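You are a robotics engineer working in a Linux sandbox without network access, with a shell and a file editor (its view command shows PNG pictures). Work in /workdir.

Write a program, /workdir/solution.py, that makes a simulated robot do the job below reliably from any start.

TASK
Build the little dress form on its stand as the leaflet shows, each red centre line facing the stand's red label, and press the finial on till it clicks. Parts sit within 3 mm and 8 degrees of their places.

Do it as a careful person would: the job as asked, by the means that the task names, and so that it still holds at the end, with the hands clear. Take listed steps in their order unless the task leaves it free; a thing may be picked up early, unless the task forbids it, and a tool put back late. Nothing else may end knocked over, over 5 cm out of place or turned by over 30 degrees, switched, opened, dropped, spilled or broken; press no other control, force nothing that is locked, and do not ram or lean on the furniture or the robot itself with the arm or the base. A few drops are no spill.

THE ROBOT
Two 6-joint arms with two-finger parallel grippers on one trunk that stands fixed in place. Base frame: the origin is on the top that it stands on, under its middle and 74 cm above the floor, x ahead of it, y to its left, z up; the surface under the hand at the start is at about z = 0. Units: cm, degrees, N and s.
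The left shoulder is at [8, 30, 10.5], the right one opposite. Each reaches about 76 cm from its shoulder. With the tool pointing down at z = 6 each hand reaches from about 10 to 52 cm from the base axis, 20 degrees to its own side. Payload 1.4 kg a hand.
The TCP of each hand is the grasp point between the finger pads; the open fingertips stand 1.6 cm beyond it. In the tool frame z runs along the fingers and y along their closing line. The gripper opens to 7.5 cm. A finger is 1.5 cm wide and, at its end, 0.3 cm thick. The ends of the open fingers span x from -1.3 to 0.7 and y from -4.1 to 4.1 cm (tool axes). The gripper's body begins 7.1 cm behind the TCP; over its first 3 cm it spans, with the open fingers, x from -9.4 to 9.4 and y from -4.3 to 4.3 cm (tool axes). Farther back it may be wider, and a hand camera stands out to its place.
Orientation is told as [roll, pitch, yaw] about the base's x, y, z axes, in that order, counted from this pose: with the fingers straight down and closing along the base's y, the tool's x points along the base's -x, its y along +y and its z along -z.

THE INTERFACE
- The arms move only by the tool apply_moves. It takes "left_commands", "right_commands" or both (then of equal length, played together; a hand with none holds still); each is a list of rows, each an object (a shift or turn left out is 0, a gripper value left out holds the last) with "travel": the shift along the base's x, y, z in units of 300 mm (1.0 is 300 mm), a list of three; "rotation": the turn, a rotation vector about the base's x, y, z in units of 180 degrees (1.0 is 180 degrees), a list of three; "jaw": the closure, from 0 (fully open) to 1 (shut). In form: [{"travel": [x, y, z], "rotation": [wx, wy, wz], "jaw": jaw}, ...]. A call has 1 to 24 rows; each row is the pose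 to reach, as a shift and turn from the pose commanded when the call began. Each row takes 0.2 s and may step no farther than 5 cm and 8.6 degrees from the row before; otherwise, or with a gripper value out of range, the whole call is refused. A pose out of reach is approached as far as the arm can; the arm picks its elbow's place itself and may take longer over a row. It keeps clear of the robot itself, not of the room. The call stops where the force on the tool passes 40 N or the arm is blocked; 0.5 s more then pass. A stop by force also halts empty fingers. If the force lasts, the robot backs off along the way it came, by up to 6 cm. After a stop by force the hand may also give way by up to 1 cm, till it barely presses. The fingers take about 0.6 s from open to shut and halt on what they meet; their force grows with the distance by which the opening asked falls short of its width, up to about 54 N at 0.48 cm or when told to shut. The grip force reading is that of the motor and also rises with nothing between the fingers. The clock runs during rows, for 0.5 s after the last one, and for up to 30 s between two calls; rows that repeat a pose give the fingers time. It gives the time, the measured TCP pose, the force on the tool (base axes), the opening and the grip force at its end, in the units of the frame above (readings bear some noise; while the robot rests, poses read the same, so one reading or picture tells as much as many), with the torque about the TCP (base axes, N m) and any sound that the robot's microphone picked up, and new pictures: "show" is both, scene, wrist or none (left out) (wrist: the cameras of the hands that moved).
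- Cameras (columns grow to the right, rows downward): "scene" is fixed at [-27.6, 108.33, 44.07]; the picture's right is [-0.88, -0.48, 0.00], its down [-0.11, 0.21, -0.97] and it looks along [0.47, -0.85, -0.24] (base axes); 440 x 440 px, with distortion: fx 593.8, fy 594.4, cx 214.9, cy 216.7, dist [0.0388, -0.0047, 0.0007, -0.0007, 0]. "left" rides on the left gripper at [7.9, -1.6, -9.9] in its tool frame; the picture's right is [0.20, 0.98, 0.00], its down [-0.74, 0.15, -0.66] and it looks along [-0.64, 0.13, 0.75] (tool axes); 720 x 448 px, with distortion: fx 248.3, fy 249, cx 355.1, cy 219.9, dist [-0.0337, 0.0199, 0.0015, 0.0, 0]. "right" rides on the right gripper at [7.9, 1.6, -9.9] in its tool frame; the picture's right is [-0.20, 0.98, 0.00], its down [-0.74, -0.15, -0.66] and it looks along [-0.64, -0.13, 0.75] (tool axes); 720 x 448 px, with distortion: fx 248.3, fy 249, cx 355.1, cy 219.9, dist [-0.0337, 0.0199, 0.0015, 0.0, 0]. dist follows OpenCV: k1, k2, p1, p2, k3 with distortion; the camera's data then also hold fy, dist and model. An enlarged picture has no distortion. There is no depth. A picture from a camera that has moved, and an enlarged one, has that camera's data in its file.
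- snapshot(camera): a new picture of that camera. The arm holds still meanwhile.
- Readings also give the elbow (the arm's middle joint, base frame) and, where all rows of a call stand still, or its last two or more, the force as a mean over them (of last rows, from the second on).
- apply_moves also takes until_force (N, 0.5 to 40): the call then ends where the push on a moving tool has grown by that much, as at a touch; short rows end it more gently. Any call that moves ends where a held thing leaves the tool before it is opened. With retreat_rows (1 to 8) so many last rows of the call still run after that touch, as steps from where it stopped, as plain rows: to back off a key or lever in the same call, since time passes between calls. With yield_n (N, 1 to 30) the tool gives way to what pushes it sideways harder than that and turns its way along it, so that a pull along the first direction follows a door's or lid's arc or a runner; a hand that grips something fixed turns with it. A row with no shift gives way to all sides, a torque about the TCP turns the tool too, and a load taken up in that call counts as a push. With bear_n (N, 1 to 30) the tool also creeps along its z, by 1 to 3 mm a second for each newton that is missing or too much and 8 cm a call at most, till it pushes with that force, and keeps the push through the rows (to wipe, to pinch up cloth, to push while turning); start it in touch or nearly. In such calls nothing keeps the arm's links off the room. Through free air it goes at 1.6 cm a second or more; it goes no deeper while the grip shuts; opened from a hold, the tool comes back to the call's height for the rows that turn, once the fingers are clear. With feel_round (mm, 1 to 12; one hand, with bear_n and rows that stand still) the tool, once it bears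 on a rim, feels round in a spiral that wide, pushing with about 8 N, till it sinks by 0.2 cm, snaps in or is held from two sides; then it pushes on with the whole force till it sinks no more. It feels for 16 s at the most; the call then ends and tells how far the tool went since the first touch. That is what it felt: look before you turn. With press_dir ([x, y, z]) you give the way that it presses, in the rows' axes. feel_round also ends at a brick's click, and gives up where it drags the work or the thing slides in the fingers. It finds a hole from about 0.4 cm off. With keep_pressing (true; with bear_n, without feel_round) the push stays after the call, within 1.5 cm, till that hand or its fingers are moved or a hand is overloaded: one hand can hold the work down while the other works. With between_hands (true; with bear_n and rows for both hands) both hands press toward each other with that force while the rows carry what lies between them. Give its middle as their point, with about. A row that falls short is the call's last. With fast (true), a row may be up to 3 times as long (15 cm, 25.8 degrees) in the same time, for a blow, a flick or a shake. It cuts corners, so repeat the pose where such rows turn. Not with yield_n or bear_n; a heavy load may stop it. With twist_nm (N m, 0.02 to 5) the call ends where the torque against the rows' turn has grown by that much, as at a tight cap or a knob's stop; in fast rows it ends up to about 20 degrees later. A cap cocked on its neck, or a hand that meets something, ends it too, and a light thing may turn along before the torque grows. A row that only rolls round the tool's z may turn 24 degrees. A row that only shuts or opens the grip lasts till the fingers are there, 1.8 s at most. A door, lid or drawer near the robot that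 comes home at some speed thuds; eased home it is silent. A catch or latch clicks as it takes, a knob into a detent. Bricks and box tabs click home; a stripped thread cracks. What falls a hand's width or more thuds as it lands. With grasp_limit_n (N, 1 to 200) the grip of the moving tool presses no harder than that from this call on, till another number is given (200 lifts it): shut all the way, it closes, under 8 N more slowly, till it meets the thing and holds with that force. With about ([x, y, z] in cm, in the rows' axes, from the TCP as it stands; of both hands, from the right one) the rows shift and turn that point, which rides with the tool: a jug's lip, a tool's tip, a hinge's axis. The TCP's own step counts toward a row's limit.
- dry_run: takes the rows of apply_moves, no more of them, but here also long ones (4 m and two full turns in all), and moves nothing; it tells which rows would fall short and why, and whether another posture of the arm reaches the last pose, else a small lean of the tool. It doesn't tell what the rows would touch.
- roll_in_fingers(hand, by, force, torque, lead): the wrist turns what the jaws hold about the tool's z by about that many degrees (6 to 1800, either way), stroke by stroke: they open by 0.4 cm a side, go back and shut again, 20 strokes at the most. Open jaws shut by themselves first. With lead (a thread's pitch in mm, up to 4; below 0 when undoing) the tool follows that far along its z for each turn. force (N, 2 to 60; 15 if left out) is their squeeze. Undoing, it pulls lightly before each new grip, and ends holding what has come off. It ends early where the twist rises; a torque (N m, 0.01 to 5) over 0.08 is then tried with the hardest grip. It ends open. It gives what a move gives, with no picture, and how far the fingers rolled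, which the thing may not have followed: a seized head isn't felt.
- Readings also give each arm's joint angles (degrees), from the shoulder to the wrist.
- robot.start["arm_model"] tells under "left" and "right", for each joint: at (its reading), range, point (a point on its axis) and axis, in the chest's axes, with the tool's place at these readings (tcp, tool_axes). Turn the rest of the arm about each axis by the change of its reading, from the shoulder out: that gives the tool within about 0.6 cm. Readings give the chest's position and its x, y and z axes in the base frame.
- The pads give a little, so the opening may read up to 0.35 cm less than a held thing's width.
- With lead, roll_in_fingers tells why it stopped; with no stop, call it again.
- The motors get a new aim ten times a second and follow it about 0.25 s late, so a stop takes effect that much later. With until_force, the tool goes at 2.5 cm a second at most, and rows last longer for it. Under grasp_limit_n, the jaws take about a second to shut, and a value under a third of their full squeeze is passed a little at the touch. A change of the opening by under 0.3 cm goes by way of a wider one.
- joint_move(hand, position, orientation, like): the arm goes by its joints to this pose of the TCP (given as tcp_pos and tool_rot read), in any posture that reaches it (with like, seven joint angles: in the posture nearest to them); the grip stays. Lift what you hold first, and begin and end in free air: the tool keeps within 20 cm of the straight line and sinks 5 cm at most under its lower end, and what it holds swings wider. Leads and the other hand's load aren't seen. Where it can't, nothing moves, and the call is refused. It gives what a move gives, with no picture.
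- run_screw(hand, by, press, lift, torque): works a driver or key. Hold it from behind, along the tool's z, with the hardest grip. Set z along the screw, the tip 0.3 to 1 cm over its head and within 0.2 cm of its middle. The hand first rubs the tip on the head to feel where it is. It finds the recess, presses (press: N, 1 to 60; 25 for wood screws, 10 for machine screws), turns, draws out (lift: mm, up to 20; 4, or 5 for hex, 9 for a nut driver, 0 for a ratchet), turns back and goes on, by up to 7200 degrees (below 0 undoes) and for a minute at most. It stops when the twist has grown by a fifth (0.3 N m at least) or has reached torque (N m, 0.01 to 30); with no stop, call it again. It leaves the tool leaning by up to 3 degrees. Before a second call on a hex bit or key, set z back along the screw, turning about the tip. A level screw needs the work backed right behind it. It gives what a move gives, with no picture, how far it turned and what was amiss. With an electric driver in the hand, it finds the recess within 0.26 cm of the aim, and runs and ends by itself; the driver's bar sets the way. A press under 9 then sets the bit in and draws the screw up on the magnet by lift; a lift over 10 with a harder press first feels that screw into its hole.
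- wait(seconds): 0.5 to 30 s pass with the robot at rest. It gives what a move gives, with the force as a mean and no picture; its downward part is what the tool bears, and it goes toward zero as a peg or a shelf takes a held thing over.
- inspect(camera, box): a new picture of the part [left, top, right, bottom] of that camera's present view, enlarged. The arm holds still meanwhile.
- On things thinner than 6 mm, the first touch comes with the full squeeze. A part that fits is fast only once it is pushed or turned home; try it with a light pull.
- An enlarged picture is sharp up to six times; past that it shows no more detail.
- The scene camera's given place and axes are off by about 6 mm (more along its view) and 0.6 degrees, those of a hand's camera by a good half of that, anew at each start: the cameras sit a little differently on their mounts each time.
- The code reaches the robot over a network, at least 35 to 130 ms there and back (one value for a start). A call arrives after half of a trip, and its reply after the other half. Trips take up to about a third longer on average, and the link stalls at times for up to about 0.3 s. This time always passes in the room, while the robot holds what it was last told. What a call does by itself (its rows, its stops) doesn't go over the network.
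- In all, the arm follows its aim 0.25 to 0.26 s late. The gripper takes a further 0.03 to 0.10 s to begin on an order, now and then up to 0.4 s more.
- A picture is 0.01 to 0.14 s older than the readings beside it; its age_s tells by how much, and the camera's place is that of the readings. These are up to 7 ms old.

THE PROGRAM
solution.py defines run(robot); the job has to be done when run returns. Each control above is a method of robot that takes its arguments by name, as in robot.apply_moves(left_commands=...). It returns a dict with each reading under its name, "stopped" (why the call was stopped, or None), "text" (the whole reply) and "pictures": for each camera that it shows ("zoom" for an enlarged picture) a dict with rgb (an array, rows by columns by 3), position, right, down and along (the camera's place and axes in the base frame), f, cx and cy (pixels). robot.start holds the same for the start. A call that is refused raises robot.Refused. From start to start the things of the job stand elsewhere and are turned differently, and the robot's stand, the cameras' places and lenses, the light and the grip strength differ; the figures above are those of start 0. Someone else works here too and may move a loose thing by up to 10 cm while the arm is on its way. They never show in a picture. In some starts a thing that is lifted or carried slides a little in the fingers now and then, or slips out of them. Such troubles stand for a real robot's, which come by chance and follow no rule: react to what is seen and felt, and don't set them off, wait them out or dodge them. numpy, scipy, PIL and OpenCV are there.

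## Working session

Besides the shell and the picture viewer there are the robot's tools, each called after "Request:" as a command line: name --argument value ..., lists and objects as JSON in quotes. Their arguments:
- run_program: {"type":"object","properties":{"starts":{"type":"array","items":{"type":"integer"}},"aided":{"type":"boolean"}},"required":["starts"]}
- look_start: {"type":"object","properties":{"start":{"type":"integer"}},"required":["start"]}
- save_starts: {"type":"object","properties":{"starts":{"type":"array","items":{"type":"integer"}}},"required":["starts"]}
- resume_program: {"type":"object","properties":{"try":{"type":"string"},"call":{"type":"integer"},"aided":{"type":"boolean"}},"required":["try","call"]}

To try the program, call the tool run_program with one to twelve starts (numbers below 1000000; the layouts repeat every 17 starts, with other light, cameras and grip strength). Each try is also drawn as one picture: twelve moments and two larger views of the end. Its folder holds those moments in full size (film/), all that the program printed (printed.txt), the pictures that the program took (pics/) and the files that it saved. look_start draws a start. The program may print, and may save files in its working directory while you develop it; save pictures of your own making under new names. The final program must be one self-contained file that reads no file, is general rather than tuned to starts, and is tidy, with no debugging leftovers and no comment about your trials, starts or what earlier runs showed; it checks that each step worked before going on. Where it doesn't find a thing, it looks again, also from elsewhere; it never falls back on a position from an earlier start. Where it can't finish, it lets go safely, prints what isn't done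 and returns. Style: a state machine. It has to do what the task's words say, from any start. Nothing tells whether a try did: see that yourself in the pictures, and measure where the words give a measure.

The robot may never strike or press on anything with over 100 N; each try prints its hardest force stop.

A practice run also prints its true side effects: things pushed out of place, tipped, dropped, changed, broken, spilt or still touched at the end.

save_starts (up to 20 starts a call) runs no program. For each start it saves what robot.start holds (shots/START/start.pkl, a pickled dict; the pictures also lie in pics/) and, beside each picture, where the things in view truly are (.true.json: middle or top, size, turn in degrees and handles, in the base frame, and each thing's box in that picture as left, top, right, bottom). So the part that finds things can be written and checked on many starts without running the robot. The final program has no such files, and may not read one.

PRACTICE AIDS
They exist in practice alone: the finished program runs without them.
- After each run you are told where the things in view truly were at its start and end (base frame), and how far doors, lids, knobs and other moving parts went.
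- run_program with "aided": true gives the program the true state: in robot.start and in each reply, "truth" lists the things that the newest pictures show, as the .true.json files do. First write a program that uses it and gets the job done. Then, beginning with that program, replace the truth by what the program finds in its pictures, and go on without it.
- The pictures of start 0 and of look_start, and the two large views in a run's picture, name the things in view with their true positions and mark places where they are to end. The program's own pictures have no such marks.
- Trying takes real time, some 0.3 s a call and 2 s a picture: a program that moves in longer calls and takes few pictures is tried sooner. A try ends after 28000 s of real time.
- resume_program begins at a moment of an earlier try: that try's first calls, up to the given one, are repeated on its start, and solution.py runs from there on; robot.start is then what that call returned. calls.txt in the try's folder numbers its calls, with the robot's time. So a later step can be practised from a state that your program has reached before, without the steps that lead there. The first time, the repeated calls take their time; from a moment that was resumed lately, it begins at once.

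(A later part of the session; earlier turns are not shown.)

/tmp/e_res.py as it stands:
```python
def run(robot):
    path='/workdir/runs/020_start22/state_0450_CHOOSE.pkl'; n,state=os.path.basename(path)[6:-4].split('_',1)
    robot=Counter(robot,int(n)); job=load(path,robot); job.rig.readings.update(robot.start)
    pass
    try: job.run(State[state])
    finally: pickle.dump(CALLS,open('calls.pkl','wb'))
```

```bash
cd /workdir; d=$(ls -d runs/* | tail -1); echo $d; cut -c1-170 $d/printed.txt | head -120
```

```text
runs/021_start22
== CHOOSE bust call 450 clock 578.7 real 638 cpu 1
   plan first arm 4 right grip yaw -165 tilt 80 w 2.5 stage [ 28.47 -33.62   1.77] yaw -132.9 lean 90.5
== FETCH first arm call 450 clock 578.7 real 640 cpu 3
      round first arm 0.96
      refit 0.71 #456 arm [ 15.55 -16.77   1.11] yaw 167.3 lean 91.3 TRUE d[0.1  0.1  0.01] yaw 87 tilt 91 (own yaw 168)
   at [ 0.03  0.04 -0.01] [ 0.2  0.9 -1.4]
   gap 2.34 2.515021383872093
== SET_DOWN first arm call 464 clock 602.0 real 663 cpu 4
      round plate 0.74
      refit 0.90 #468 arm [ 28.63 -33.71   6.4 ] yaw -134.2 lean 89.7 TRUE d[ 0.11  0.21 -0.02] yaw 152 tilt 89 (own yaw -134)
   slid 0.04 0.9
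   down [ 0.04 -0.09 -0.11] [0.1 0.1 1.8]
      refit 0.88 #475 arm [ 28.55 -33.63   1.68] yaw -133.2 lean 91.4 TRUE d[ 0.14  0.27 -0.03] yaw 147 tilt 91 (own yaw -133)
== CHOOSE first arm call 475 clock 616.6 real 686 cpu 5
   plan first arm 99 right grip yaw 15 tilt 55 w 2.6 stage [26.97  8.21  0.6 ] yaw -20.0 lean 0.0
== FETCH first arm call 475 clock 616.6 real 687 cpu 6
      round first arm 0.97
      round plate 0.79
      refit 0.87 #481 arm [ 28.51 -33.75   1.69] yaw -133.0 lean 91.0 TRUE d[0.1  0.16 0.02] yaw 147 tilt 91 (own yaw -133)
   at [-0.05  0.04 -0.06] [ 0.8 -0.4  0.3]
   gap 2.44 2.574732857765567
== SET_DOWN first arm call 491 clock 639.7 real 715 cpu 7
      round stand 0.91
      round neck 0.99
      refit 0.90 #496 arm [26.99  8.38  6.42] yaw -19.7 lean 1.8 TRUE d[ 0.07 -0.03  0.02] yaw -20 tilt 2 (own yaw -19)
   slid 0.10 1.2
   down [ 0.05  0.11 -0.  ] [-0.7 -0.2  0.2]
      refit 0.87 #503 arm [26.99  8.36  0.59] yaw -20.5 lean 0.3 TRUE d[ 0.12 -0.06 -0.01] yaw -20 tilt 0 (own yaw -20)
== CHOOSE first arm call 503 clock 663.7 real 757 cpu 12
   plan first arm 99 right grip yaw 155 tilt 40 w 2.4 FINAL [ 32.02 -18.27  17.73] yaw -89.7 lean 0.1
== FETCH first arm call 503 clock 663.7 real 758 cpu 13
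      round first arm 0.95
      round neck 0.97
      round second arm 0.86
      refit 0.81 #509 arm [26.85  8.42  0.56] yaw -17.8 lean 0.1 TRUE d[-0.03 -0.   -0.04] yaw -20 tilt 0 (own yaw -18)
   at [ 0.01  0.02 -0.03] [-0.2 -0.3 -0.5]
   gap 2.44 2.4350520669372493
== PRESENT first arm call 517 clock 687.7 real 790 cpu 15
      refit 0.74 #528 arm [ 32.13 -18.18  21.52] yaw -91.4 lean 0.6 TRUE d[-0.03 -0.01  0.01] yaw -92 tilt 1 (own yaw -91)
   measure [0.19 3.79 1.81] base 0.78 [-0.2 -1.1  0.2]
   slid 0.14 1.7
== LINE_UP first arm call 528 clock 706.9 real 830 cpu 19
   settle [ 0.05 -0.01  1.47] [-0.1  0.7  1.8]
      refit 0.75 #534 arm [ 32.07 -18.12  19.13] yaw -89.2 lean 0.9 TRUE d[-0.03 -0.02  0.04] yaw -90 tilt 0 (own yaw -89)
   measure [0.05 1.43 1.18] base 0.79 [-0.5  0.   0. ]
   slid 0.05 0.9
== ENTER first arm call 534 clock 712.0 real 840 cpu 19
   push 0.82 [0.13 0.08 1.04] [-1.6  0.7 -0.4]
   push 0.82 [-0.12 -0.    0.88] [-0.2  0.2  0.4]
      refit 0.82 #539 arm [ 31.84 -18.25  18.62] yaw -89.8 lean 0.8 TRUE d[-0.07  0.03  0.02] yaw -91 tilt 1 (own yaw -90)
   measure [0.06 0.88 0.86] base 0.79 [-0.2  0.4  0.6]
   slid 0.04 0.9
== SEAT first arm call 539 clock 716.4 real 852 cpu 20
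   push 0.39 [-0.03 -0.06  0.27] [ 1.1 -0.2  0.4]
   push 0.05 [ 0.02 -0.06  0.03] [ 0.9 -0.3  0.2]
   push -0.15 [ 0.12 -0.01  0.02] [-0.5  1.3 -0.4]
      refit 0.76 #545 arm [ 32.04 -18.09  17.77] yaw -89.4 lean 0.9 TRUE d[-0.06 -0.08 -0.03] yaw -90 tilt 1 (own yaw -89)
   measure [0.05 0.05 1.08] base 0.79 [-0.2  0.2 -0.4]
   slid 0.03 0.4
== RELEASE first arm call 545 clock 721.8 real 867 cpu 20
   eased [0.01 0.05 0.01] [ 0.   0.8 -0.1]
== CHECK first arm call 549 clock 727.0 real 875 cpu 20
      refit 0.78 #551 arm [ 31.98 -18.18  17.69] yaw -89.3 lean 0.9 TRUE d[-0.07  0.01 -0.  ] yaw -90 tilt 1 (own yaw -89)
   check first arm [0.07 0.03 0.57] arm [ 31.98 -18.18  17.69] yaw -89.3 lean 0.9 TRUE d[-0.07  0.01 -0.  ] yaw -90 tilt 1 (own yaw -89)
== CHOOSE first arm call 551 clock 727.0 real 878 cpu 20
   plan second arm 4 left grip yaw 0 tilt 0 w 2.7 stage [22.   13.24  0.6 ] yaw 60.0 lean 0.0
== FETCH second arm call 551 clock 727.0 real 879 cpu 21
      round neck 0.98
      round second arm 0.74
      refit 0.51 #557 arm [28.32 25.22  0.05] yaw 31.6 lean 0.0 TRUE d[-0.02  0.04  0.05] yaw 32 tilt 0 (own yaw 32)
   at [-0.01 -0.02 -0.04] [0.7 0.2 0.7]
   gap 2.44 2.7011543194931753
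== SET_DOWN second arm call 564 clock 749.9 real 911 cpu 22
      round neck 0.98
      refit 0.94 #568 arm [21.88 13.44  6.66] yaw 59.9 lean 0.7 TRUE d[-0.03  0.01  0.05] yaw 60 tilt 1 (own yaw 60)
   slid 0.09 0.5
   down [ 0.12 -0.02  0.  ] [-0.4 -0.3  3.6]
      refit 0.89 #575 arm [22.09 13.21  0.57] yaw 60.1 lean 0.2 TRUE d[ 0.03  0.08 -0.03] yaw 60 tilt 0 (own yaw 60)
== CHOOSE second arm call 575 clock 763.4 real 939 cpu 23
   plan second arm 99 left grip yaw 180 tilt 40 w 2.7 FINAL [31.88 -5.56 17.75] yaw 90.5 lean 0.4
== FETCH second arm call 575 clock 763.4 real 940 cpu 24
      round second arm 1.00
      refit 0.77 #581 arm [22.07 13.07  0.54] yaw 57.0 lean 0.3 TRUE d[-0.01 -0.07 -0.07] yaw 60 tilt 0 (own yaw 57)
   at [0.13 0.01 0.14] [-1.4 -0.4 -0.4]
   gap 2.57 2.7011543194931753
== PRESENT second arm call 590 clock 785.5 real 971 cpu 24
      refit 0.74 #599 arm [31.57 -5.39 21.05] yaw 91.5 lean 2.8 TRUE d[0.04 0.07 0.05] yaw 93 tilt 3 (own yaw 92)
   measure [0.29 3.26 2.84] base 0.84 [-0.8  0.  -1.3]
   slid 0.28 2.9
== LINE_UP second arm call 599 clock 797.7 real 998 cpu 27
   settle [ 0.09 -0.09  1.49] [-1.1  1.  -1.7]
   settle [ 0.12 -0.04  1.51] [-0.2  0.5 -0.5]
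   settle [ 0.04 -0.01  1.64] [ 0.4 -1.9  0.6]
      refit 0.78 #607 arm [32.01 -5.63 19.42] yaw 90.7 lean 0.8 TRUE d[-0.    0.01  0.02] yaw 92 tilt 1 (own yaw 91)
   measure [0.11 1.62 0.38] base 0.86 [-0.3 -0.4 -0.8]
   slid 0.09 0.3
== ENTER second arm call 608 clock 805.4 real 1010 cpu 27
   push 0.82 [-0.09  0.02  0.83] [ 3.  -2.2  2.3]
      refit 0.73 #612 arm [31.81 -5.61 18.58] yaw 91.0 lean 0.8 TRUE d[-0.08  0.02  0.07] yaw 92 tilt 1 (own yaw 91)
   measure [0.04 0.77 0.38] base 0.86 [ 0.8 -0.2  0.3]
   slid 0.05 0.2
== SEAT second arm call 612 clock 808.1 real 1018 cpu 27
   push 0.39 [0.02 0.05 0.56] [ 1.6 -0.5  1.2]
   push 0.05 [ 0.07 -0.07  0.02] [ 1.3 -0.8  1.6]
   push -0.15 [ 0.03 -0.04  0.03] [ 0.9 -2.3  1.8]
      refit 0.75 #618 arm [31.93 -5.71 17.86] yaw 92.2 lean 1.0 TRUE d[-0.02  0.04  0.06] yaw 92 tilt 1 (own yaw 92)
   measure [0.04 0.05 1.8 ] base 0.86 [-0.2 -0.5  1.4]
   slid 0.06 1.6
== RELEASE second arm call 618 clock 813.5 real 1031 cpu 28
   eased [-0.06 -0.02  0.03] [-0.6 -0.5  1. ]
== CHECK second arm call 622 clock 818.7 real 1037 cpu 28
      refit 0.74 #624 arm [31.87 -5.73 17.73] yaw 93.0 lean 2.5 TRUE d[-0.02  0.01  0.04] yaw 92 tilt 3 (own yaw 93)
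   check second arm [0.05 0.06 3.64] arm [31.87 -5.73 17.73] yaw 93.0 lean 2.5 TRUE d[-0.02  0.01  0.04] yaw 92 tilt 3 (own yaw 93)
== CHOOSE second arm call 624 clock 818.7 real 1039 cpu 28
   plan neck 4 right grip yaw 120 tilt 40 w 2.7 FINAL [ 31.98 -11.86  25.6 ] yaw -89.4 lean 0.3
== FETCH neck call 624 clock 818.7 real 1041 cpu 30
      round neck 0.98
      refit 0.87 #631 neck [32.   17.99  0.59] yaw -58.9 lean 0.1 TRUE d[ 0.08 -0.01  0.03] yaw -59 tilt 0 (own yaw -59)
   at [-0.07 -0.02 -0.32] [-1.6 -3.8 -0.4]
   gap 2.71 2.664712664745393
```

```bash
cd /workdir; awk '/plan pole/{f=1} /plan cage/{f=0} f' runs/020_start22/printed.txt | cut -c1-170
```

```text
   plan pole 4 left grip yaw 0 tilt 30 w 0.9 FINAL [ 31.87 -11.79   2.1 ] yaw -90.6 lean 0.4
== FETCH pole call 118 clock 201.3 real 215 cpu 31
      round bust 0.98
      round pole 0.83
      refit 0.80 #124 pole [45.95  1.15  0.58] yaw -0.4 lean 0.2 TRUE d[ 0.01  0.01 -0.02] yaw -90 tilt 0 (own yaw -0)
   at [ 0.12 -0.2   0.13] [ 0.   1.5 -0.1]
   gap 0.89 0.946
== PRESENT pole call 133 clock 223.9 real 234 cpu 32
      round hip 0.87
      round first arm 0.86
      refit 0.74 #143 pole [ 32.08 -11.41   6.74] yaw -91.9 lean 0.5 TRUE d[0.1  0.06 0.04] yaw -180 tilt 1 (own yaw -92)
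   measure [0.37 4.68 1.94] base 0.78 [ 0.4  1.3 -0.5]
   slid 0.23 2.1
== LINE_UP pole call 143 clock 237.7 real 254 cpu 33
   settle [-0.01 -0.01  2.89] [-2.2  3.8 -1.8]
      refit 0.78 #149 pole [ 31.92 -11.74   4.94] yaw -89.9 lean 0.4 TRUE d[0.08 0.08 0.04] yaw -178 tilt 0 (own yaw -90)
   measure [0.02 2.9  0.5 ] base 0.74 [-0.1 -0.7  0.8]
   slid 0.06 0.3
== ENTER pole call 149 clock 242.1 real 261 cpu 33
   push 2.21 [ 0.08 -0.03  2.44] [ 0.7 -2.4 -0.5]
   push 2.21 [-0.01  0.01  2.41] [ 1.  -0.9  0.8]
      refit 0.81 #154 pole [ 31.97 -11.84   4.46] yaw -90.0 lean 0.8 TRUE d[0.04 0.02 0.06] yaw -178 tilt 1 (own yaw -90)
   measure [0.08 2.44 0.64] base 0.75 [ 0.6 -0.7  0.4]
   slid 0.05 0.5
      refit 0.75 #158 pole [ 31.89 -11.96   5.53] yaw -90.3 lean 1.2 TRUE d[0.04 0.01 0.03] yaw -178 tilt 1 (own yaw -90)
   measure [0.16 3.52 1.11] base 0.78 [-0.7  0.6  0.2]
   slid 0.03 0.5
== LINE_UP pole call 158 clock 249.1 real 274 cpu 34
   settle [-0.06  0.1   2.67] [-1.2  2.9 -1.5]
   settle [0.03 0.09 2.67] [ 0.  -0.2 -0.3]
   settle [-0.04 -0.06  3.  ] [-0.4 -1.  -0.3]
      refit 0.77 #166 pole [ 31.86 -11.87   4.96] yaw -90.1 lean 0.2 TRUE d[0.09 0.06 0.06] yaw -178 tilt 0 (own yaw -90)
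   measure [0.16 2.95 0.13] base 0.75 [ 0.  -1.  -0.5]
   slid 0.10 0.3
== ENTER pole call 167 clock 255.7 real 282 cpu 34
   push 2.21 [0.11 0.05 2.4 ] [ 0.4 -0.8  0.6]
   push 2.21 [-0.04 -0.04  2.41] [ 0.3 -0.9  0.9]
      refit 0.79 #172 pole [ 32.01 -11.79   4.43] yaw -90.2 lean 0.4 TRUE d[0.1  0.03 0.03] yaw -179 tilt 0 (own yaw -90)
   measure [0.06 2.43 0.38] base 0.75 [ 0.8 -0.5  1.2]
   slid 0.03 0.1
      refit 0.75 #176 pole [ 32.05 -11.84   5.38] yaw -90.4 lean 0.6 TRUE d[ 0.03  0.1  -0.02] yaw -179 tilt 0 (own yaw -90)
   measure [0.12 3.39 0.63] base 0.78 [-1.   0.6 -1.4]
   slid 0.03 0.3
== LINE_UP pole call 176 clock 262.2 real 299 cpu 35
   settle [-0.02  0.06  2.54] [ 0.3 -0.2 -0.8]
   settle [-0.12  0.02  2.68] [ 1.6 -3.1  0.6]
   settle [-0.01  0.    2.96] [ 0.  -0.4 -0.4]
      refit 0.77 #184 pole [ 31.84 -11.85   4.92] yaw -90.1 lean 0.5 TRUE d[0.08 0.1  0.02] yaw -179 tilt 0 (own yaw -90)
   measure [0.19 2.93 0.31] base 0.76 [-0.5  0.4  0.4]
   slid 0.04 0.1
== ENTER pole call 185 clock 269.1 real 310 cpu 35
   push 2.21 [ 0.02 -0.15  2.54] [-1.7  4.2 -1.6]
   push 2.21 [0.1  0.   2.44] [ 0.6 -1.2  2.2]
      refit 0.81 #190 pole [ 32.11 -11.79   4.45] yaw -89.9 lean 0.4 TRUE d[0.13 0.05 0.05] yaw -178 tilt 0 (own yaw -90)
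   measure [0.11 2.47 0.27] base 0.75 [ 1.4 -0.9  1.9]
   slid 0.03 0.1
TROUBLE Trouble('the pole does not go in')
== RECOVER pole call 191 clock 275.4 real 324 cpu 35
== CHOOSE pole call 193 clock 277.7 real 327 cpu 35
   plan pole 4 left grip yaw 2 tilt 30 w 0.9 FINAL [ 32.03 -11.73   1.99] yaw -90.0 lean 0.2
== PRESENT pole call 193 clock 277.7 real 328 cpu 35
      round hip 0.87
      round first arm 0.85
      refit 0.76 #203 pole [ 32.16 -11.57   6.19] yaw -89.5 lean 0.3 TRUE d[ 0.1   0.12 -0.01] yaw -178 tilt 1 (own yaw -89)
   measure [0.24 4.22 0.88] base 0.72 [-0.1 -0.6  0.1]
   slid 0.04 0.6
== LINE_UP pole call 203 clock 290.1 real 352 cpu 37
   settle [-0.1  -0.01  2.6 ] [ 1.  -1.6  0.6]
   settle [-0.04  0.03  2.98] [-0.5 -0.4 -0.6]
   settle [-0.03  0.03  2.99] [-0.7 -0.2  0.2]
      refit 0.75 #211 pole [ 32.02 -11.85   5.4 ] yaw -90.4 lean 0.6 TRUE d[0.12 0.11 0.  ] yaw -179 tilt 1 (own yaw -90)
   measure [0.13 3.43 0.6 ] base 0.71 [-0.9  1.7 -1.3]
   slid 0.06 0.3
== ENTER pole call 212 clock 297.7 real 365 cpu 37
   push 2.21 [ 0.01 -0.03  2.45] [0.7 0.1 1.5]
   push 2.21 [0.07 0.04 2.44] [ 1.7 -1.7  4.1]
      refit 0.79 #217 pole [ 32.01 -11.74   4.32] yaw -88.4 lean 0.7 TRUE d[ 0.15  0.13 -0.08] yaw -179 tilt 1 (own yaw -88)
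   measure [0.03 2.34 1.59] base 0.67 [ 0.1 -0.6  2.2]
   slid 0.08 1.6
== SEAT pole call 217 clock 301.7 real 376 cpu 38
   push 0.85 [0.06 0.02 0.53] [ 2.4 -2.8  0.4]
   push 0.05 [-0.11 -0.07 -0.04] [-1.4  1.8  1. ]
   push -0.15 [ 0.02  0.06 -0.04] [ 1.1 -1.6  2.2]
      refit 0.77 #223 pole [ 32.05 -11.64   1.95] yaw -89.2 lean 0.3 TRUE d[ 0.09  0.16 -0.05] yaw 180 tilt 1 (own yaw -89)
   measure [ 0.09 -0.03  1.03] base 0.69 [ 0.4 -1.8  0.2]
   slid 0.06 1.0
== RELEASE pole call 223 clock 308.9 real 394 cpu 38
   eased [ 0.03 -0.01 -0.03] [ 0.1 -0.3  0.3]
== CHECK pole call 227 clock 314.4 real 402 cpu 38
      refit 0.80 #229 pole [ 32.05 -11.65   1.98] yaw -90.5 lean 0.5 TRUE d[ 0.14  0.13 -0.02] yaw 180 tilt 0 (own yaw -90)
   check pole [ 0.08 -0.    1.07] pole [ 32.05 -11.65   1.98] yaw -90.5 lean 0.5 TRUE d[ 0.14  0.13 -0.02] yaw 180 tilt 0 (own yaw -90)
== CHOOSE pole call 229 clock 314.4 real 404 cpu 38
```

```bash
cd /workdir; for d in 019_start20 020_start22 021_start22; do echo $d; grep -E "^== " runs/$d/printed.txt | awk '{print $2,$3}' | grep -E "ENTER" | uniq -c | tr '\n' ';'; echo; done; grep -h "refit" runs/019*/printed.txt runs/02[01]*/printed.txt | awk '{print $4,$2}' | sort | awk '{a[$1]=a[$1]" "$2} END{for(k in a)print k,a[k]}' | cut -c1-160
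```

```text
019_start20
      1 ENTER pole;      1 ENTER cage;      1 ENTER hip;      1 ENTER waist;      1 ENTER bust;      1 ENTER first;      1 ENTER second;      1 ENTER neck;      1 ENTER plate;      1 ENTER finial;
020_start22
      4 ENTER pole;      1 ENTER cage;      1 ENTER hip;      1 ENTER waist;      1 ENTER bust;
021_start22
      1 ENTER first;      1 ENTER second;      1 ENTER neck;      1 ENTER plate;      1 ENTER finial;
waist  0.73 0.73 0.76 0.77 0.82 0.83 0.85 0.85 0.87 0.87 0.90 0.91
finial  0.88 0.91 0.92 0.94 0.96 0.96 0.97 0.97 0.97 0.97 0.97 0.98 0.98
pole  0.74 0.74 0.75 0.75 0.75 0.76 0.77 0.77 0.77 0.78 0.78 0.78 0.79 0.79 0.79 0.80 0.80 0.80 0.81 0.81 0.85
plate  0.54 0.69 0.73 0.74 0.74 0.74 0.75 0.76 0.77 0.81 0.83 0.85 0.88 0.88 0.89 0.89 0.90 0.90
bust  0.73 0.74 0.76 0.77 0.78 0.78 0.78 0.79 0.81 0.81 0.81 0.81 0.82 0.83 0.85
arm  0.51 0.60 0.71 0.73 0.74 0.74 0.74 0.75 0.75 0.76 0.77 0.77 0.78 0.78 0.80 0.80 0.81 0.81 0.82 0.82 0.82 0.82 0.83 0.83 0.84 0.84 0.84 0.85 0.85 0.86 0.87 
hip  0.78 0.79 0.79 0.80 0.80 0.80 0.82 0.83 0.83 0.83 0.83 0.85
neck  0.61 0.63 0.66 0.74 0.80 0.81 0.82 0.82 0.82 0.85 0.86 0.87 0.87 0.90 0.91 0.91 0.91 0.94
cage  0.65 0.70 0.70 0.71 0.71 0.72 0.72 0.74 0.75 0.76 0.77 0.78
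```

```bash
cd /workdir && ls && wc -l src/*.py && cat mk.sh res.sh brief.sh ed.py
```

```text
brief.sh
dev.py
dryrows.pkl
e1.py
e2.py
e3.py
e4.py
e5.py
e6.py
e7.py
e8.py
ed.py
fake.py
fitshape.py
g006.pkl
grid.py
init.json
kin.py
lay.py
lib0.py
lib1.py
lying.pkl
mk.sh
mont.py
o1.txt
o2.txt
off1.txt
off2.txt
pics
res.sh
runs
shapes.json
shapes_dev.py
shots
solution.py
src
src_bak1
src_bak2
src_bak3
start0
t1.py
t10.py
t11.py
t12.py
t13.py
t14.py
t15.py
t16.py
t17.py
t18.py
t19.py
t2.py
t20.py
t21.py
t22.py
t23.py
t24.py
t25.py
t26.py
t27.py
t28.py
t29.py
t3.py
t30.py
t31.py
t32.py
t4.py
t5.py
t6.py
t7.py
t8.py
t9.py
v
viz.py
xlib.py
   235 src/a_geom.py
   203 src/b_view.py
   200 src/c_shape.py
    85 src/d_parts.py
   169 src/e_fit.py
   198 src/f_room.py
   249 src/g_rig.py
   264 src/h_plan.py
    86 src/i_scout.py
   214 src/j_find.py
   168 src/k_eyes.py
   444 src/l_job.py
  2515 total
#!/bin/bash
cat src/[a-y]_*.py xlib.py $1 > solution.py
#!/bin/bash
# res.sh state.pkl : solution.py that goes on from a saved state
cat > /tmp/e_res.py <<F
def run(robot):
    path='/workdir/$1'; n,state=os.path.basename(path)[6:-4].split('_',1)
    robot=Counter(robot,int(n)); job=load(path,robot); job.rig.readings.update(robot.start)
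    $2
    try: job.run(State[state])
    finally: pickle.dump(CALLS,open('calls.pkl','wb'))
F
./mk.sh /tmp/e_res.py
#!/bin/bash
grep -E "found|plan |TROUBLE|stopped|extra|check |SEARCH|no viewpoint|Not done|built|Traceback|Error|== (RECOVER|WITHDRAW)" $1/printed.txt | cut -c1-${2:-175}
def sub(f,a,b):
    f=f if '/' in f or f.endswith('.py') else __import__('glob').glob('src/%s_*.py'%f)[0]
    s=open(f).read(); assert s.count(a)==1,(f,s.count(a),a); open(f,'w').write(s.replace(a,b))
```

```bash
cd /workdir && cat src/l_job.py
```

```text
# ---------------------------------------------------------------- the job

MOST_SETBACKS = 14
MOST_LEGS = 70
SEATED = np.array([0.22, 0.2, 7.0])


class State(enum.Enum):
    SURVEY = enum.auto()
    SEARCH = enum.auto()
    CHOOSE = enum.auto()
    FETCH = enum.auto()
    SET_DOWN = enum.auto()
    PRESENT = enum.auto()
    LINE_UP = enum.auto()
    ENTER = enum.auto()
    SEAT = enum.auto()
    PRESS = enum.auto()
    RELEASE = enum.auto()
    CHECK = enum.auto()
    AUDIT = enum.auto()
    RECOVER = enum.auto()
    PUT_AWAY = enum.auto()
    LOWER = enum.auto()
    WITHDRAW = enum.auto()
    END = enum.auto()


# Once the job is over, a setback only leads on to the next way of getting clear.
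WAY_OUT = {State.PUT_AWAY: State.LOWER, State.LOWER: State.WITHDRAW, State.WITHDRAW: State.END}


class Job:
    """The state machine: each state is the method of that name, which returns the next state."""

    def __init__(self, robot):
        self.rig = Rig(robot)
        self.room = self.rig.room
        self.planner = Planner(self.rig)
        self.eyes = Eyes(self.planner)
        self.parts = self.eyes.parts
        self.built = []
        self.name = self.leg = self.error = self.trouble = None
        self.setbacks = collections.Counter()
        self.legs = self.attempts = 0
        self.clicked = False

    def run(self, state=State.SURVEY):
        while state is not State.END:
            log('STATE', state, self)
            try:
                state = getattr(self, state.name.lower())()
            except (Trouble, self.rig.robot.Refused, ValueError, LookupError, cv2.error) as trouble:
                log('TROUBLE', trouble)
                self.trouble = trouble
                self.setbacks[self.name] += 1
                hopeless = self.setbacks[self.name] > MOST_SETBACKS + 3
                state = WAY_OUT.get(state, State.END if self.room.board is None else State.PUT_AWAY if hopeless else State.RECOVER)
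        self.report()

    def report(self):
        undone = [name for name in STEPS if name not in self.built]
        if undone:
            print(f"Not done: {', '.join(undone)} not in place ({self.trouble}).")
        elif not self.clicked:
            print('The form is built, but the finial was not heard to click.')
        else:
            print('The form is built and the finial has clicked.')

    @property
    def arm(self):
        return self.leg.arm

    @property
    def joint(self):
        return STEPS[self.name]

    @property
    def base(self):
        return self.parts[self.joint.base]

    def place_of(self, name):
        """The pose that a part has in the form, or will have."""
        if name == 'stand' or name in self.built:
            return self.parts[name].pose
        return self.place_of(STEPS[name].base) @ STEPS[name].seat

    def lose(self, *names):
        for name in names:
            self.eyes.forget(name)
        self.built = [name for name in self.built if name not in names]
        return State.SEARCH

    # ---- finding

    def survey(self):
        tools = self.eyes.survey(self.eyes.calibrate())
        if self.eyes.missing:
            self.eyes.search(self.room.board[:3, 3], 45, 3, tools)
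        if all(name in self.parts for name in ('first arm', 'second arm')):
            arms = sorted((self.parts['first arm'], self.parts['second arm']), key=lambda part: part.pose[1, 3])
            self.parts['first arm'], self.parts['second arm'] = arms
        return State.CHOOSE

    def search(self):
        """Looks for what is missing, first round where it was, then all over the table."""
        self.setbacks[self.name] += 1
        missing = self.eyes.missing
        for name in missing:
            if name not in self.parts and name in self.eyes.last_seen:
                self.eyes.search(self.eyes.last_seen[name].middle, 15, 3)
        if self.eyes.missing:
            self.eyes.search(self.room.board[:3, 3], 50, 6)
        if self.built and 'stand' in missing and 'stand' in self.parts:
            move = self.parts['stand'].pose @ inverse(self.eyes.last_seen['stand'].pose)
            for name in self.built:
                self.parts[name].pose = move @ self.parts[name].pose
        if self.eyes.missing:
            self.setbacks[self.name] += 3
            raise Trouble(f"{', '.join(self.eyes.missing)} not found")
        return State.CHOOSE

    # ---- moving parts

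    def plan(self, name, detour, keep_off=()):
        """Sets the next leg for a part; False if there is none."""
        joint, keep_off = STEPS[name], [self.parts[other].middle for other in ('stand', *keep_off)]
        leg = self.planner.next_leg(self.parts[name], joint, joint.seats(self.place_of(joint.base)), detour, keep_off)
        if leg:
            self.name, self.leg = name, leg
        log('   plan', name, detour, leg)
        return leg is not None

    def choose(self):
        """Decides which part goes where next: to its seat, to a better place on the board, or out of the way."""
        self.legs += 1
        if self.legs > MOST_LEGS or self.setbacks[self.name] > MOST_SETBACKS:
            return State.PUT_AWAY
        if self.eyes.missing:
            return State.SEARCH
        loose = [name for name in STEPS if name not in self.built]
        if not loose:
            return State.AUDIT
        if self.rig.holder:
            self.parts[self.name].pose = self.arm.carried().pose
            if self.plan(self.name, 4 if self.name == loose[0] and self.attempts < 6 else -np.inf):
                return State.PRESENT if self.leg.final else State.SET_DOWN
            raise Trouble(f'there is no place for the {self.name}')

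        def distance(name, *others):
            return min(np.linalg.norm((self.parts[name].middle - self.parts[other].middle)[:2]) for other in others)

        for name in loose[1:]:
            if name not in ('cage', 'hip', 'waist') and distance(name, 'stand') < FORM_ZONE and self.plan(name, -np.inf):
                return State.FETCH
        staged = self.name == loose[0] and self.leg and not self.leg.final
        if self.plan(loose[0], 99 if staged else 4):
            return State.FETCH
        self.setbacks[self.name] += 1
        for name in sorted(loose[1:], key=lambda other: distance(other, loose[0], 'stand')):
            if distance(name, loose[0], 'stand') < FORM_ZONE and self.plan(name, -np.inf, loose[:1]):
                return State.FETCH
        raise Trouble(f'there is no way to take the {loose[0]}')

    def go(self, T):
        """Takes the working arm to a pose, or has later plans avoid that pose."""
        self.rig.park(self.arm.other)
        if not self.arm.travel(T):
            self.planner.shun(self.arm, self.leg.goal @ self.leg.grip if self.arm.load else self.parts[self.name].pose @ self.leg.grip)
            raise Trouble(f'there is no way for the {self.arm.hand} arm')
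        self.rig.pause()
        return self.eyes.check_round(self.arm.snapshot())

    def fetch(self):
        arm, leg, part = self.arm, self.leg, self.parts[self.name]
        believed, rise = part.pose, rise_over(part.kind, part.pose)
        arm.open_to(opening_for(leg.width))
        gone = self.go(lifted(believed @ leg.grip, rise))
        error = None if gone else self.eyes.confirm(part, arm)
        if error is None:
            return self.lose(*gone or [self.name])
        if part.kind in ('plate', 'finial'):
            part.pose = part.pose @ pose(R=rz(-yaw_of(inverse(believed) @ part.pose)))
        if (np.array(apart(part.pose, believed)) > [0.6, 7]).any():
            return State.CHOOSE
        grip = error @ part.pose @ leg.grip
        arm.slide(lifted(grip, 1.2), 1.0, until_force=20)
        arm.settle(lifted(grip, 1.2), 0.1, until_force=20)
        arm.slide(grip, 0.6, until_force=20)
        arm.settle(grip, 0.06, until_force=20)
        log('   at', difference(arm.tool, grip)[3:], arm.force)
        if apart(arm.tool, grip)[0] < 0.35:
            arm.open_to(0)
            log('   gap', arm.gap, leg.width)
            if -0.5 < arm.gap - leg.width < 0.35:
                self.room.things.remove(part)
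                arm.load, self.attempts = part.moved(inverse(leg.grip)), 0
                arm.slide(lifted(arm.tool, rise), 1.0)
                return State.PRESENT if leg.final else State.SET_DOWN
            arm.open_to(opening_for(leg.width))
        arm.slide(lifted(arm.tool, rise), 1.0)
        self.planner.shun(arm, grip)
        raise Trouble(f'the fingers missed the {self.name}')

    def has_slid(self, rise):
        """Whether the part lies so differently in the fingers that the leg has to be planned anew."""
        grip = inverse(self.arm.load.pose)
        if self.leg.final:
            grip = inverse(self.leg.goal) @ self.joint.nearest_seat(self.base.pose, self.arm.carried().pose) @ grip
        distance, angle = apart(grip, self.leg.grip)
        log('   slid', '%.2f %.1f' % (distance, angle))
        return (distance > 0.3 or angle > 5) and (angle > 35 or not self.planner.can_handle(
            self.arm, None, self.leg.goal @ grip, self.leg.width, rise))

    def set_down(self):
        arm, leg, part = self.arm, self.leg, self.parts[self.name]
        rise = rise_over(part.kind, leg.goal)
        gone = self.go(lifted(leg.goal @ inverse(arm.load.pose), rise))
        if gone:
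            return self.lose(*gone)
        error = self.eyes.measure_load(arm, [arm.zoom(points_of(arm.carried()))], 0.8)
        if self.has_slid(rise):
            return State.CHOOSE
        down = (np.eye(4) if error is None else error) @ leg.goal @ inverse(arm.load.pose)
        arm.slide(lifted(down, 0.9), 1.0, until_force=15)
        for _ in range(3):
            arm.slide(lifted(down, -0.1), 0.3, until_force=12)
            log('   down', difference(arm.tool, down)[3:], arm.force)
            if arm.tool[2, 3] < down[2, 3] + 0.08 or arm.force[2] > 4:
                break
        part.pose = shifted(leg.goal, (arm.tool - down)[:3, 3] * [1, 1, 0])
        self.let_go(rise)
        arm.snapshot()
        return State.CHOOSE if self.eyes.confirm(part, arm) is not None else self.lose(self.name)

    def let_go(self, rise):
        self.arm.load = None
        self.room.things.append(self.parts[self.name])
        self.arm.open_to(opening_for(self.leg.width))
        self.arm.slide(lifted(self.arm.tool, rise), 0.8)
        self.rig.pause()

    # ---- joining parts

    def target(self, height):
        """The pose of the hand that has the part at this height over its seat."""
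        return self.error @ lifted(self.leg.goal, height) @ inverse(self.arm.load.pose)

    def off(self):
        """Where the held part is by the readings, from its seat."""
        return (self.arm.tool - self.target(0))[:3, 3]

    def zooms(self, part):
        near = points_of(self.base)
        near = near[np.linalg.norm(near - carry(part.pose, self.joint.mouth), axis=1) < 7 + self.joint.hover / 2]
        return [arm.zoom(np.r_[points_of(part), near]) for arm in (self.arm, self.arm.other)]

    def measure(self, reach=0.5):
        """Measures the held part against its seat with both cameras; tells how far it is off sideways, in height and in angle."""
        self.rig.pause()
        shots = self.zooms(self.arm.carried())
        self.error = self.eyes.measure_load(self.arm, shots, reach, self.base)
        if self.error is None:
            self.attempts += 3
            raise Trouble(f'the {self.name} does not show in the fingers')
        held = self.arm.load.moved(inverse(self.error) @ self.arm.carried().pose)
        share = support(self.base, shots, [*self.room.things, held])[0]
        log('   measure', np.round(self.joint.offset(self.base.pose, held.pose), 2), 'base %.2f' % share, self.arm.force)
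        if share < 0.3:
            self.lose('stand' if self.setbacks[self.name] < 6 else self.joint.base)
            raise Trouble(f'the {self.joint.base} has moved')
        if not self.has_slid(self.joint.hover):
            self.leg.goal = self.joint.nearest_seat(self.base.pose, held.pose)
            self.leg.grip = inverse(self.arm.load.pose)
            return self.joint.offset(self.base.pose, held.pose)
        raise Trouble(f'the {self.name} has slid in the fingers')

    def present(self):
        """Brings the part over its seat, and the other hand's camera to where it sees the joint."""
        arm, joint = self.arm, self.joint
        seated = self.leg.goal @ inverse(arm.load.pose)
        gone = self.go(lifted(seated, joint.hover))
        if gone:
            return self.lose(*gone)
        entering = arm.load.moved(lifted(self.leg.goal, joint.entry + 0.5))
        points = np.r_[points_of(entering, 7), points_of(self.base, 7)]
        points = points[np.linalg.norm(points - carry(entering.pose, joint.mouth), axis=1) < 5]
        works = [lifted(seated, height) for height in (joint.hover, 0, joint.hover + 2)]
        views = self.planner.viewpoints(arm.other, points, works, [self.parts[name] for name in ('stand', *self.built)])
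        self.eyes.look_from(arm.other, views[self.attempts // 3:] + views)
        self.measure(0.8)
        return State.LINE_UP

    def line_up(self):
        """Brings the part's mouth right over the opening."""
        arm, entry = self.arm, self.joint.entry
        arm.slide(self.target(max(self.off()[2], entry + 0.8)), 0.4)
        arm.slide(self.target(entry + 0.8), 0.4, until_force=15)
        for _ in range(3):
            arm.slide(self.target(entry + 0.35), 0.3, until_force=15)
            log('   settle', self.off(), arm.force)
            if np.hypot(*self.off()[:2]) < 0.05 or self.off()[2] > entry + 0.75:
                break
        if self.measure()[0] > 0.06:
            arm.slide(self.target(entry + 0.25), 0.3, until_force=15)
        return State.ENTER

    def push(self, height, force, aside=0.0):
        self.arm.slide(shifted(self.target(height), aside), 0.12, until_force=force)
        log('   push %.2f' % height, self.off(), self.arm.force)

    def enter(self):
        """Lowers the part into the opening; after a miss it aims a little to one side or another."""
        entry = self.joint.entry
        aside = rz(137 * self.attempts) @ EX * min(0.12, 0.04 * max(0, self.attempts - 1))
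        for _ in range(2):
            self.push(entry - 0.35, 12, aside)
            if self.off()[2] < entry - 0.2 or self.arm.force[2] > 3:
                break
        if self.measure()[1] < entry - 0.15:
            return State.PRESS if self.name == 'finial' else State.SEAT
        return self.back_off()

    def back_off(self):
        self.attempts += 1
        self.arm.slide(lifted(self.arm.tool, max(1.0, self.joint.entry + 1 - self.off()[2])), 0.3)
        if self.attempts % 3:
            self.measure()
            return State.LINE_UP
        raise Trouble(f'the {self.name} does not go in')

    def seat(self):
        for height in (self.joint.entry / 3, 0.05):
            self.push(height, 12)
        for _ in range(4):
            self.push(-0.15, 20)
            if self.measure()[1] < 0.12:
                return State.RELEASE
        return State.RELEASE if self.off()[2] < SEATED[1] else self.back_off()

    def press(self):
        """Presses the finial on until it clicks."""
        self.rig.heard = ''
        for height in (0.22, 0.05, *[-0.2] * 10):
            self.push(height, 20)
            self.clicked = any(sound in self.rig.heard for sound in ('snap', 'click'))
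            if self.clicked or self.arm.force[2] > 28:
                break
        return State.RELEASE if self.clicked or self.measure()[1] < 0.1 else self.back_off()

    def release(self):
        arm = self.arm
        self.parts[self.name].pose = self.joint.facing_front(self.base.pose, inverse(self.error) @ arm.carried().pose)
        for _ in range(4):
            arm.slide(lifted(arm.tool, 0.1), 0.1)
            log('   eased', self.off(), arm.force)
            if arm.force[2] < 3:
                break
        self.let_go(self.joint.hover)
        return State.CHECK

    def offset_seen(self, name, shots):
        """How far the pictures have a part off its seat; None if they don't show it there."""
        part, joint = self.parts[name], STEPS[name]
        base = self.parts[joint.base]
        starts = [(part.pose, 0.5), (joint.nearest_seat(base.pose, part.pose), 0.8), (part.pose, 1.2)]
        if self.eyes.refit(part, shots, starts, lambda _, reach: spread(5 * reach, 0.4 * reach), base) <= PRESENT:
            return None
        log('   check', name, np.round(joint.offset(base.pose, part.pose), 2), part)
        return np.abs(joint.offset(base.pose, part.pose))

    def check(self):
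        """Looks whether the part sits in its place without the hand."""
        part = self.parts[self.name]
        offset = self.offset_seen(self.name, self.zooms(part))
        if offset is None:
            return self.lose(self.name)
        if (offset < SEATED).all() or self.name == 'finial' and self.clicked:
            part.pose = self.joint.facing_front(self.base.pose, part.pose)
            self.built.append(self.name)
            return State.CHOOSE
        raise Trouble(f'the {self.name} does not sit in its place')

    # ---- ending

    def audit(self):
        """Looks once more at the form's arms, which hang free and could have been brushed by a later step."""
        for name in ('first arm', 'second arm'):
            points, bust = points_of(self.parts[name]), self.parts['bust']
            arm = self.rig.arms['left' if points[0, 1] > bust.middle[1] else 'right']
            self.rig.park(arm.other)
            if self.eyes.look_from(arm, self.planner.viewpoints(arm, points, [arm.other.tool], [self.parts[name]])):
                offset = self.offset_seen(name, [arm.zoom(np.r_[points, points_of(bust)])])
                if offset is None:
                    return self.lose(name)
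                if (offset > 2 * SEATED).any():
                    self.built.remove(name)
                    return State.CHOOSE
        return State.WITHDRAW

    def recover(self):
        """Gets clear after a setback, and takes stock of a part that has left the fingers."""
        if self.leg and self.arm.has_dropped():
            part = self.parts[self.name]
            part.pose, self.arm.load = self.arm.carried().pose, None
            near_seat = self.leg.final and apart(part.pose, self.leg.goal)[0] < self.joint.hover + 1
            self.arm.raise_by(3.0)
            if not near_seat:
                return self.lose(self.name)
            self.room.things.append(part)
            self.arm.open_to(opening_for(self.leg.width))
            self.rig.pause()
            return State.CHECK
        if self.leg and self.arm.load and self.leg.final:
            height = self.arm.carried().pose[2, 3] - self.leg.goal[2, 3]
            self.arm.raise_by(np.clip(self.joint.hover - height, 0, self.joint.hover))
        self.rig.pause()
        return State.CHOOSE

    def put_away(self):
        """Sets a part that is still held down on the board."""
        if self.rig.holder and self.plan(self.name, -np.inf):
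            self.set_down()
        return State.LOWER

    def lower(self):
        """Where a part is held even now, lowers it until it rests on something, and lets go."""
        arm = self.rig.holder
        if arm:
            height, arm.load = points_of(arm.carried())[:, 2].min(), None
            arm.slide(lifted(arm.tool, -height), 0.5, until_force=8)
            arm.open_to(opening_for(self.leg.width))
            arm.raise_by(5.0)
        return State.WITHDRAW

    def withdraw(self):
        for arm in self.rig.arms.values():
            self.rig.park(arm)
        return State.END


def run(robot):
    Job(robot).run()
```

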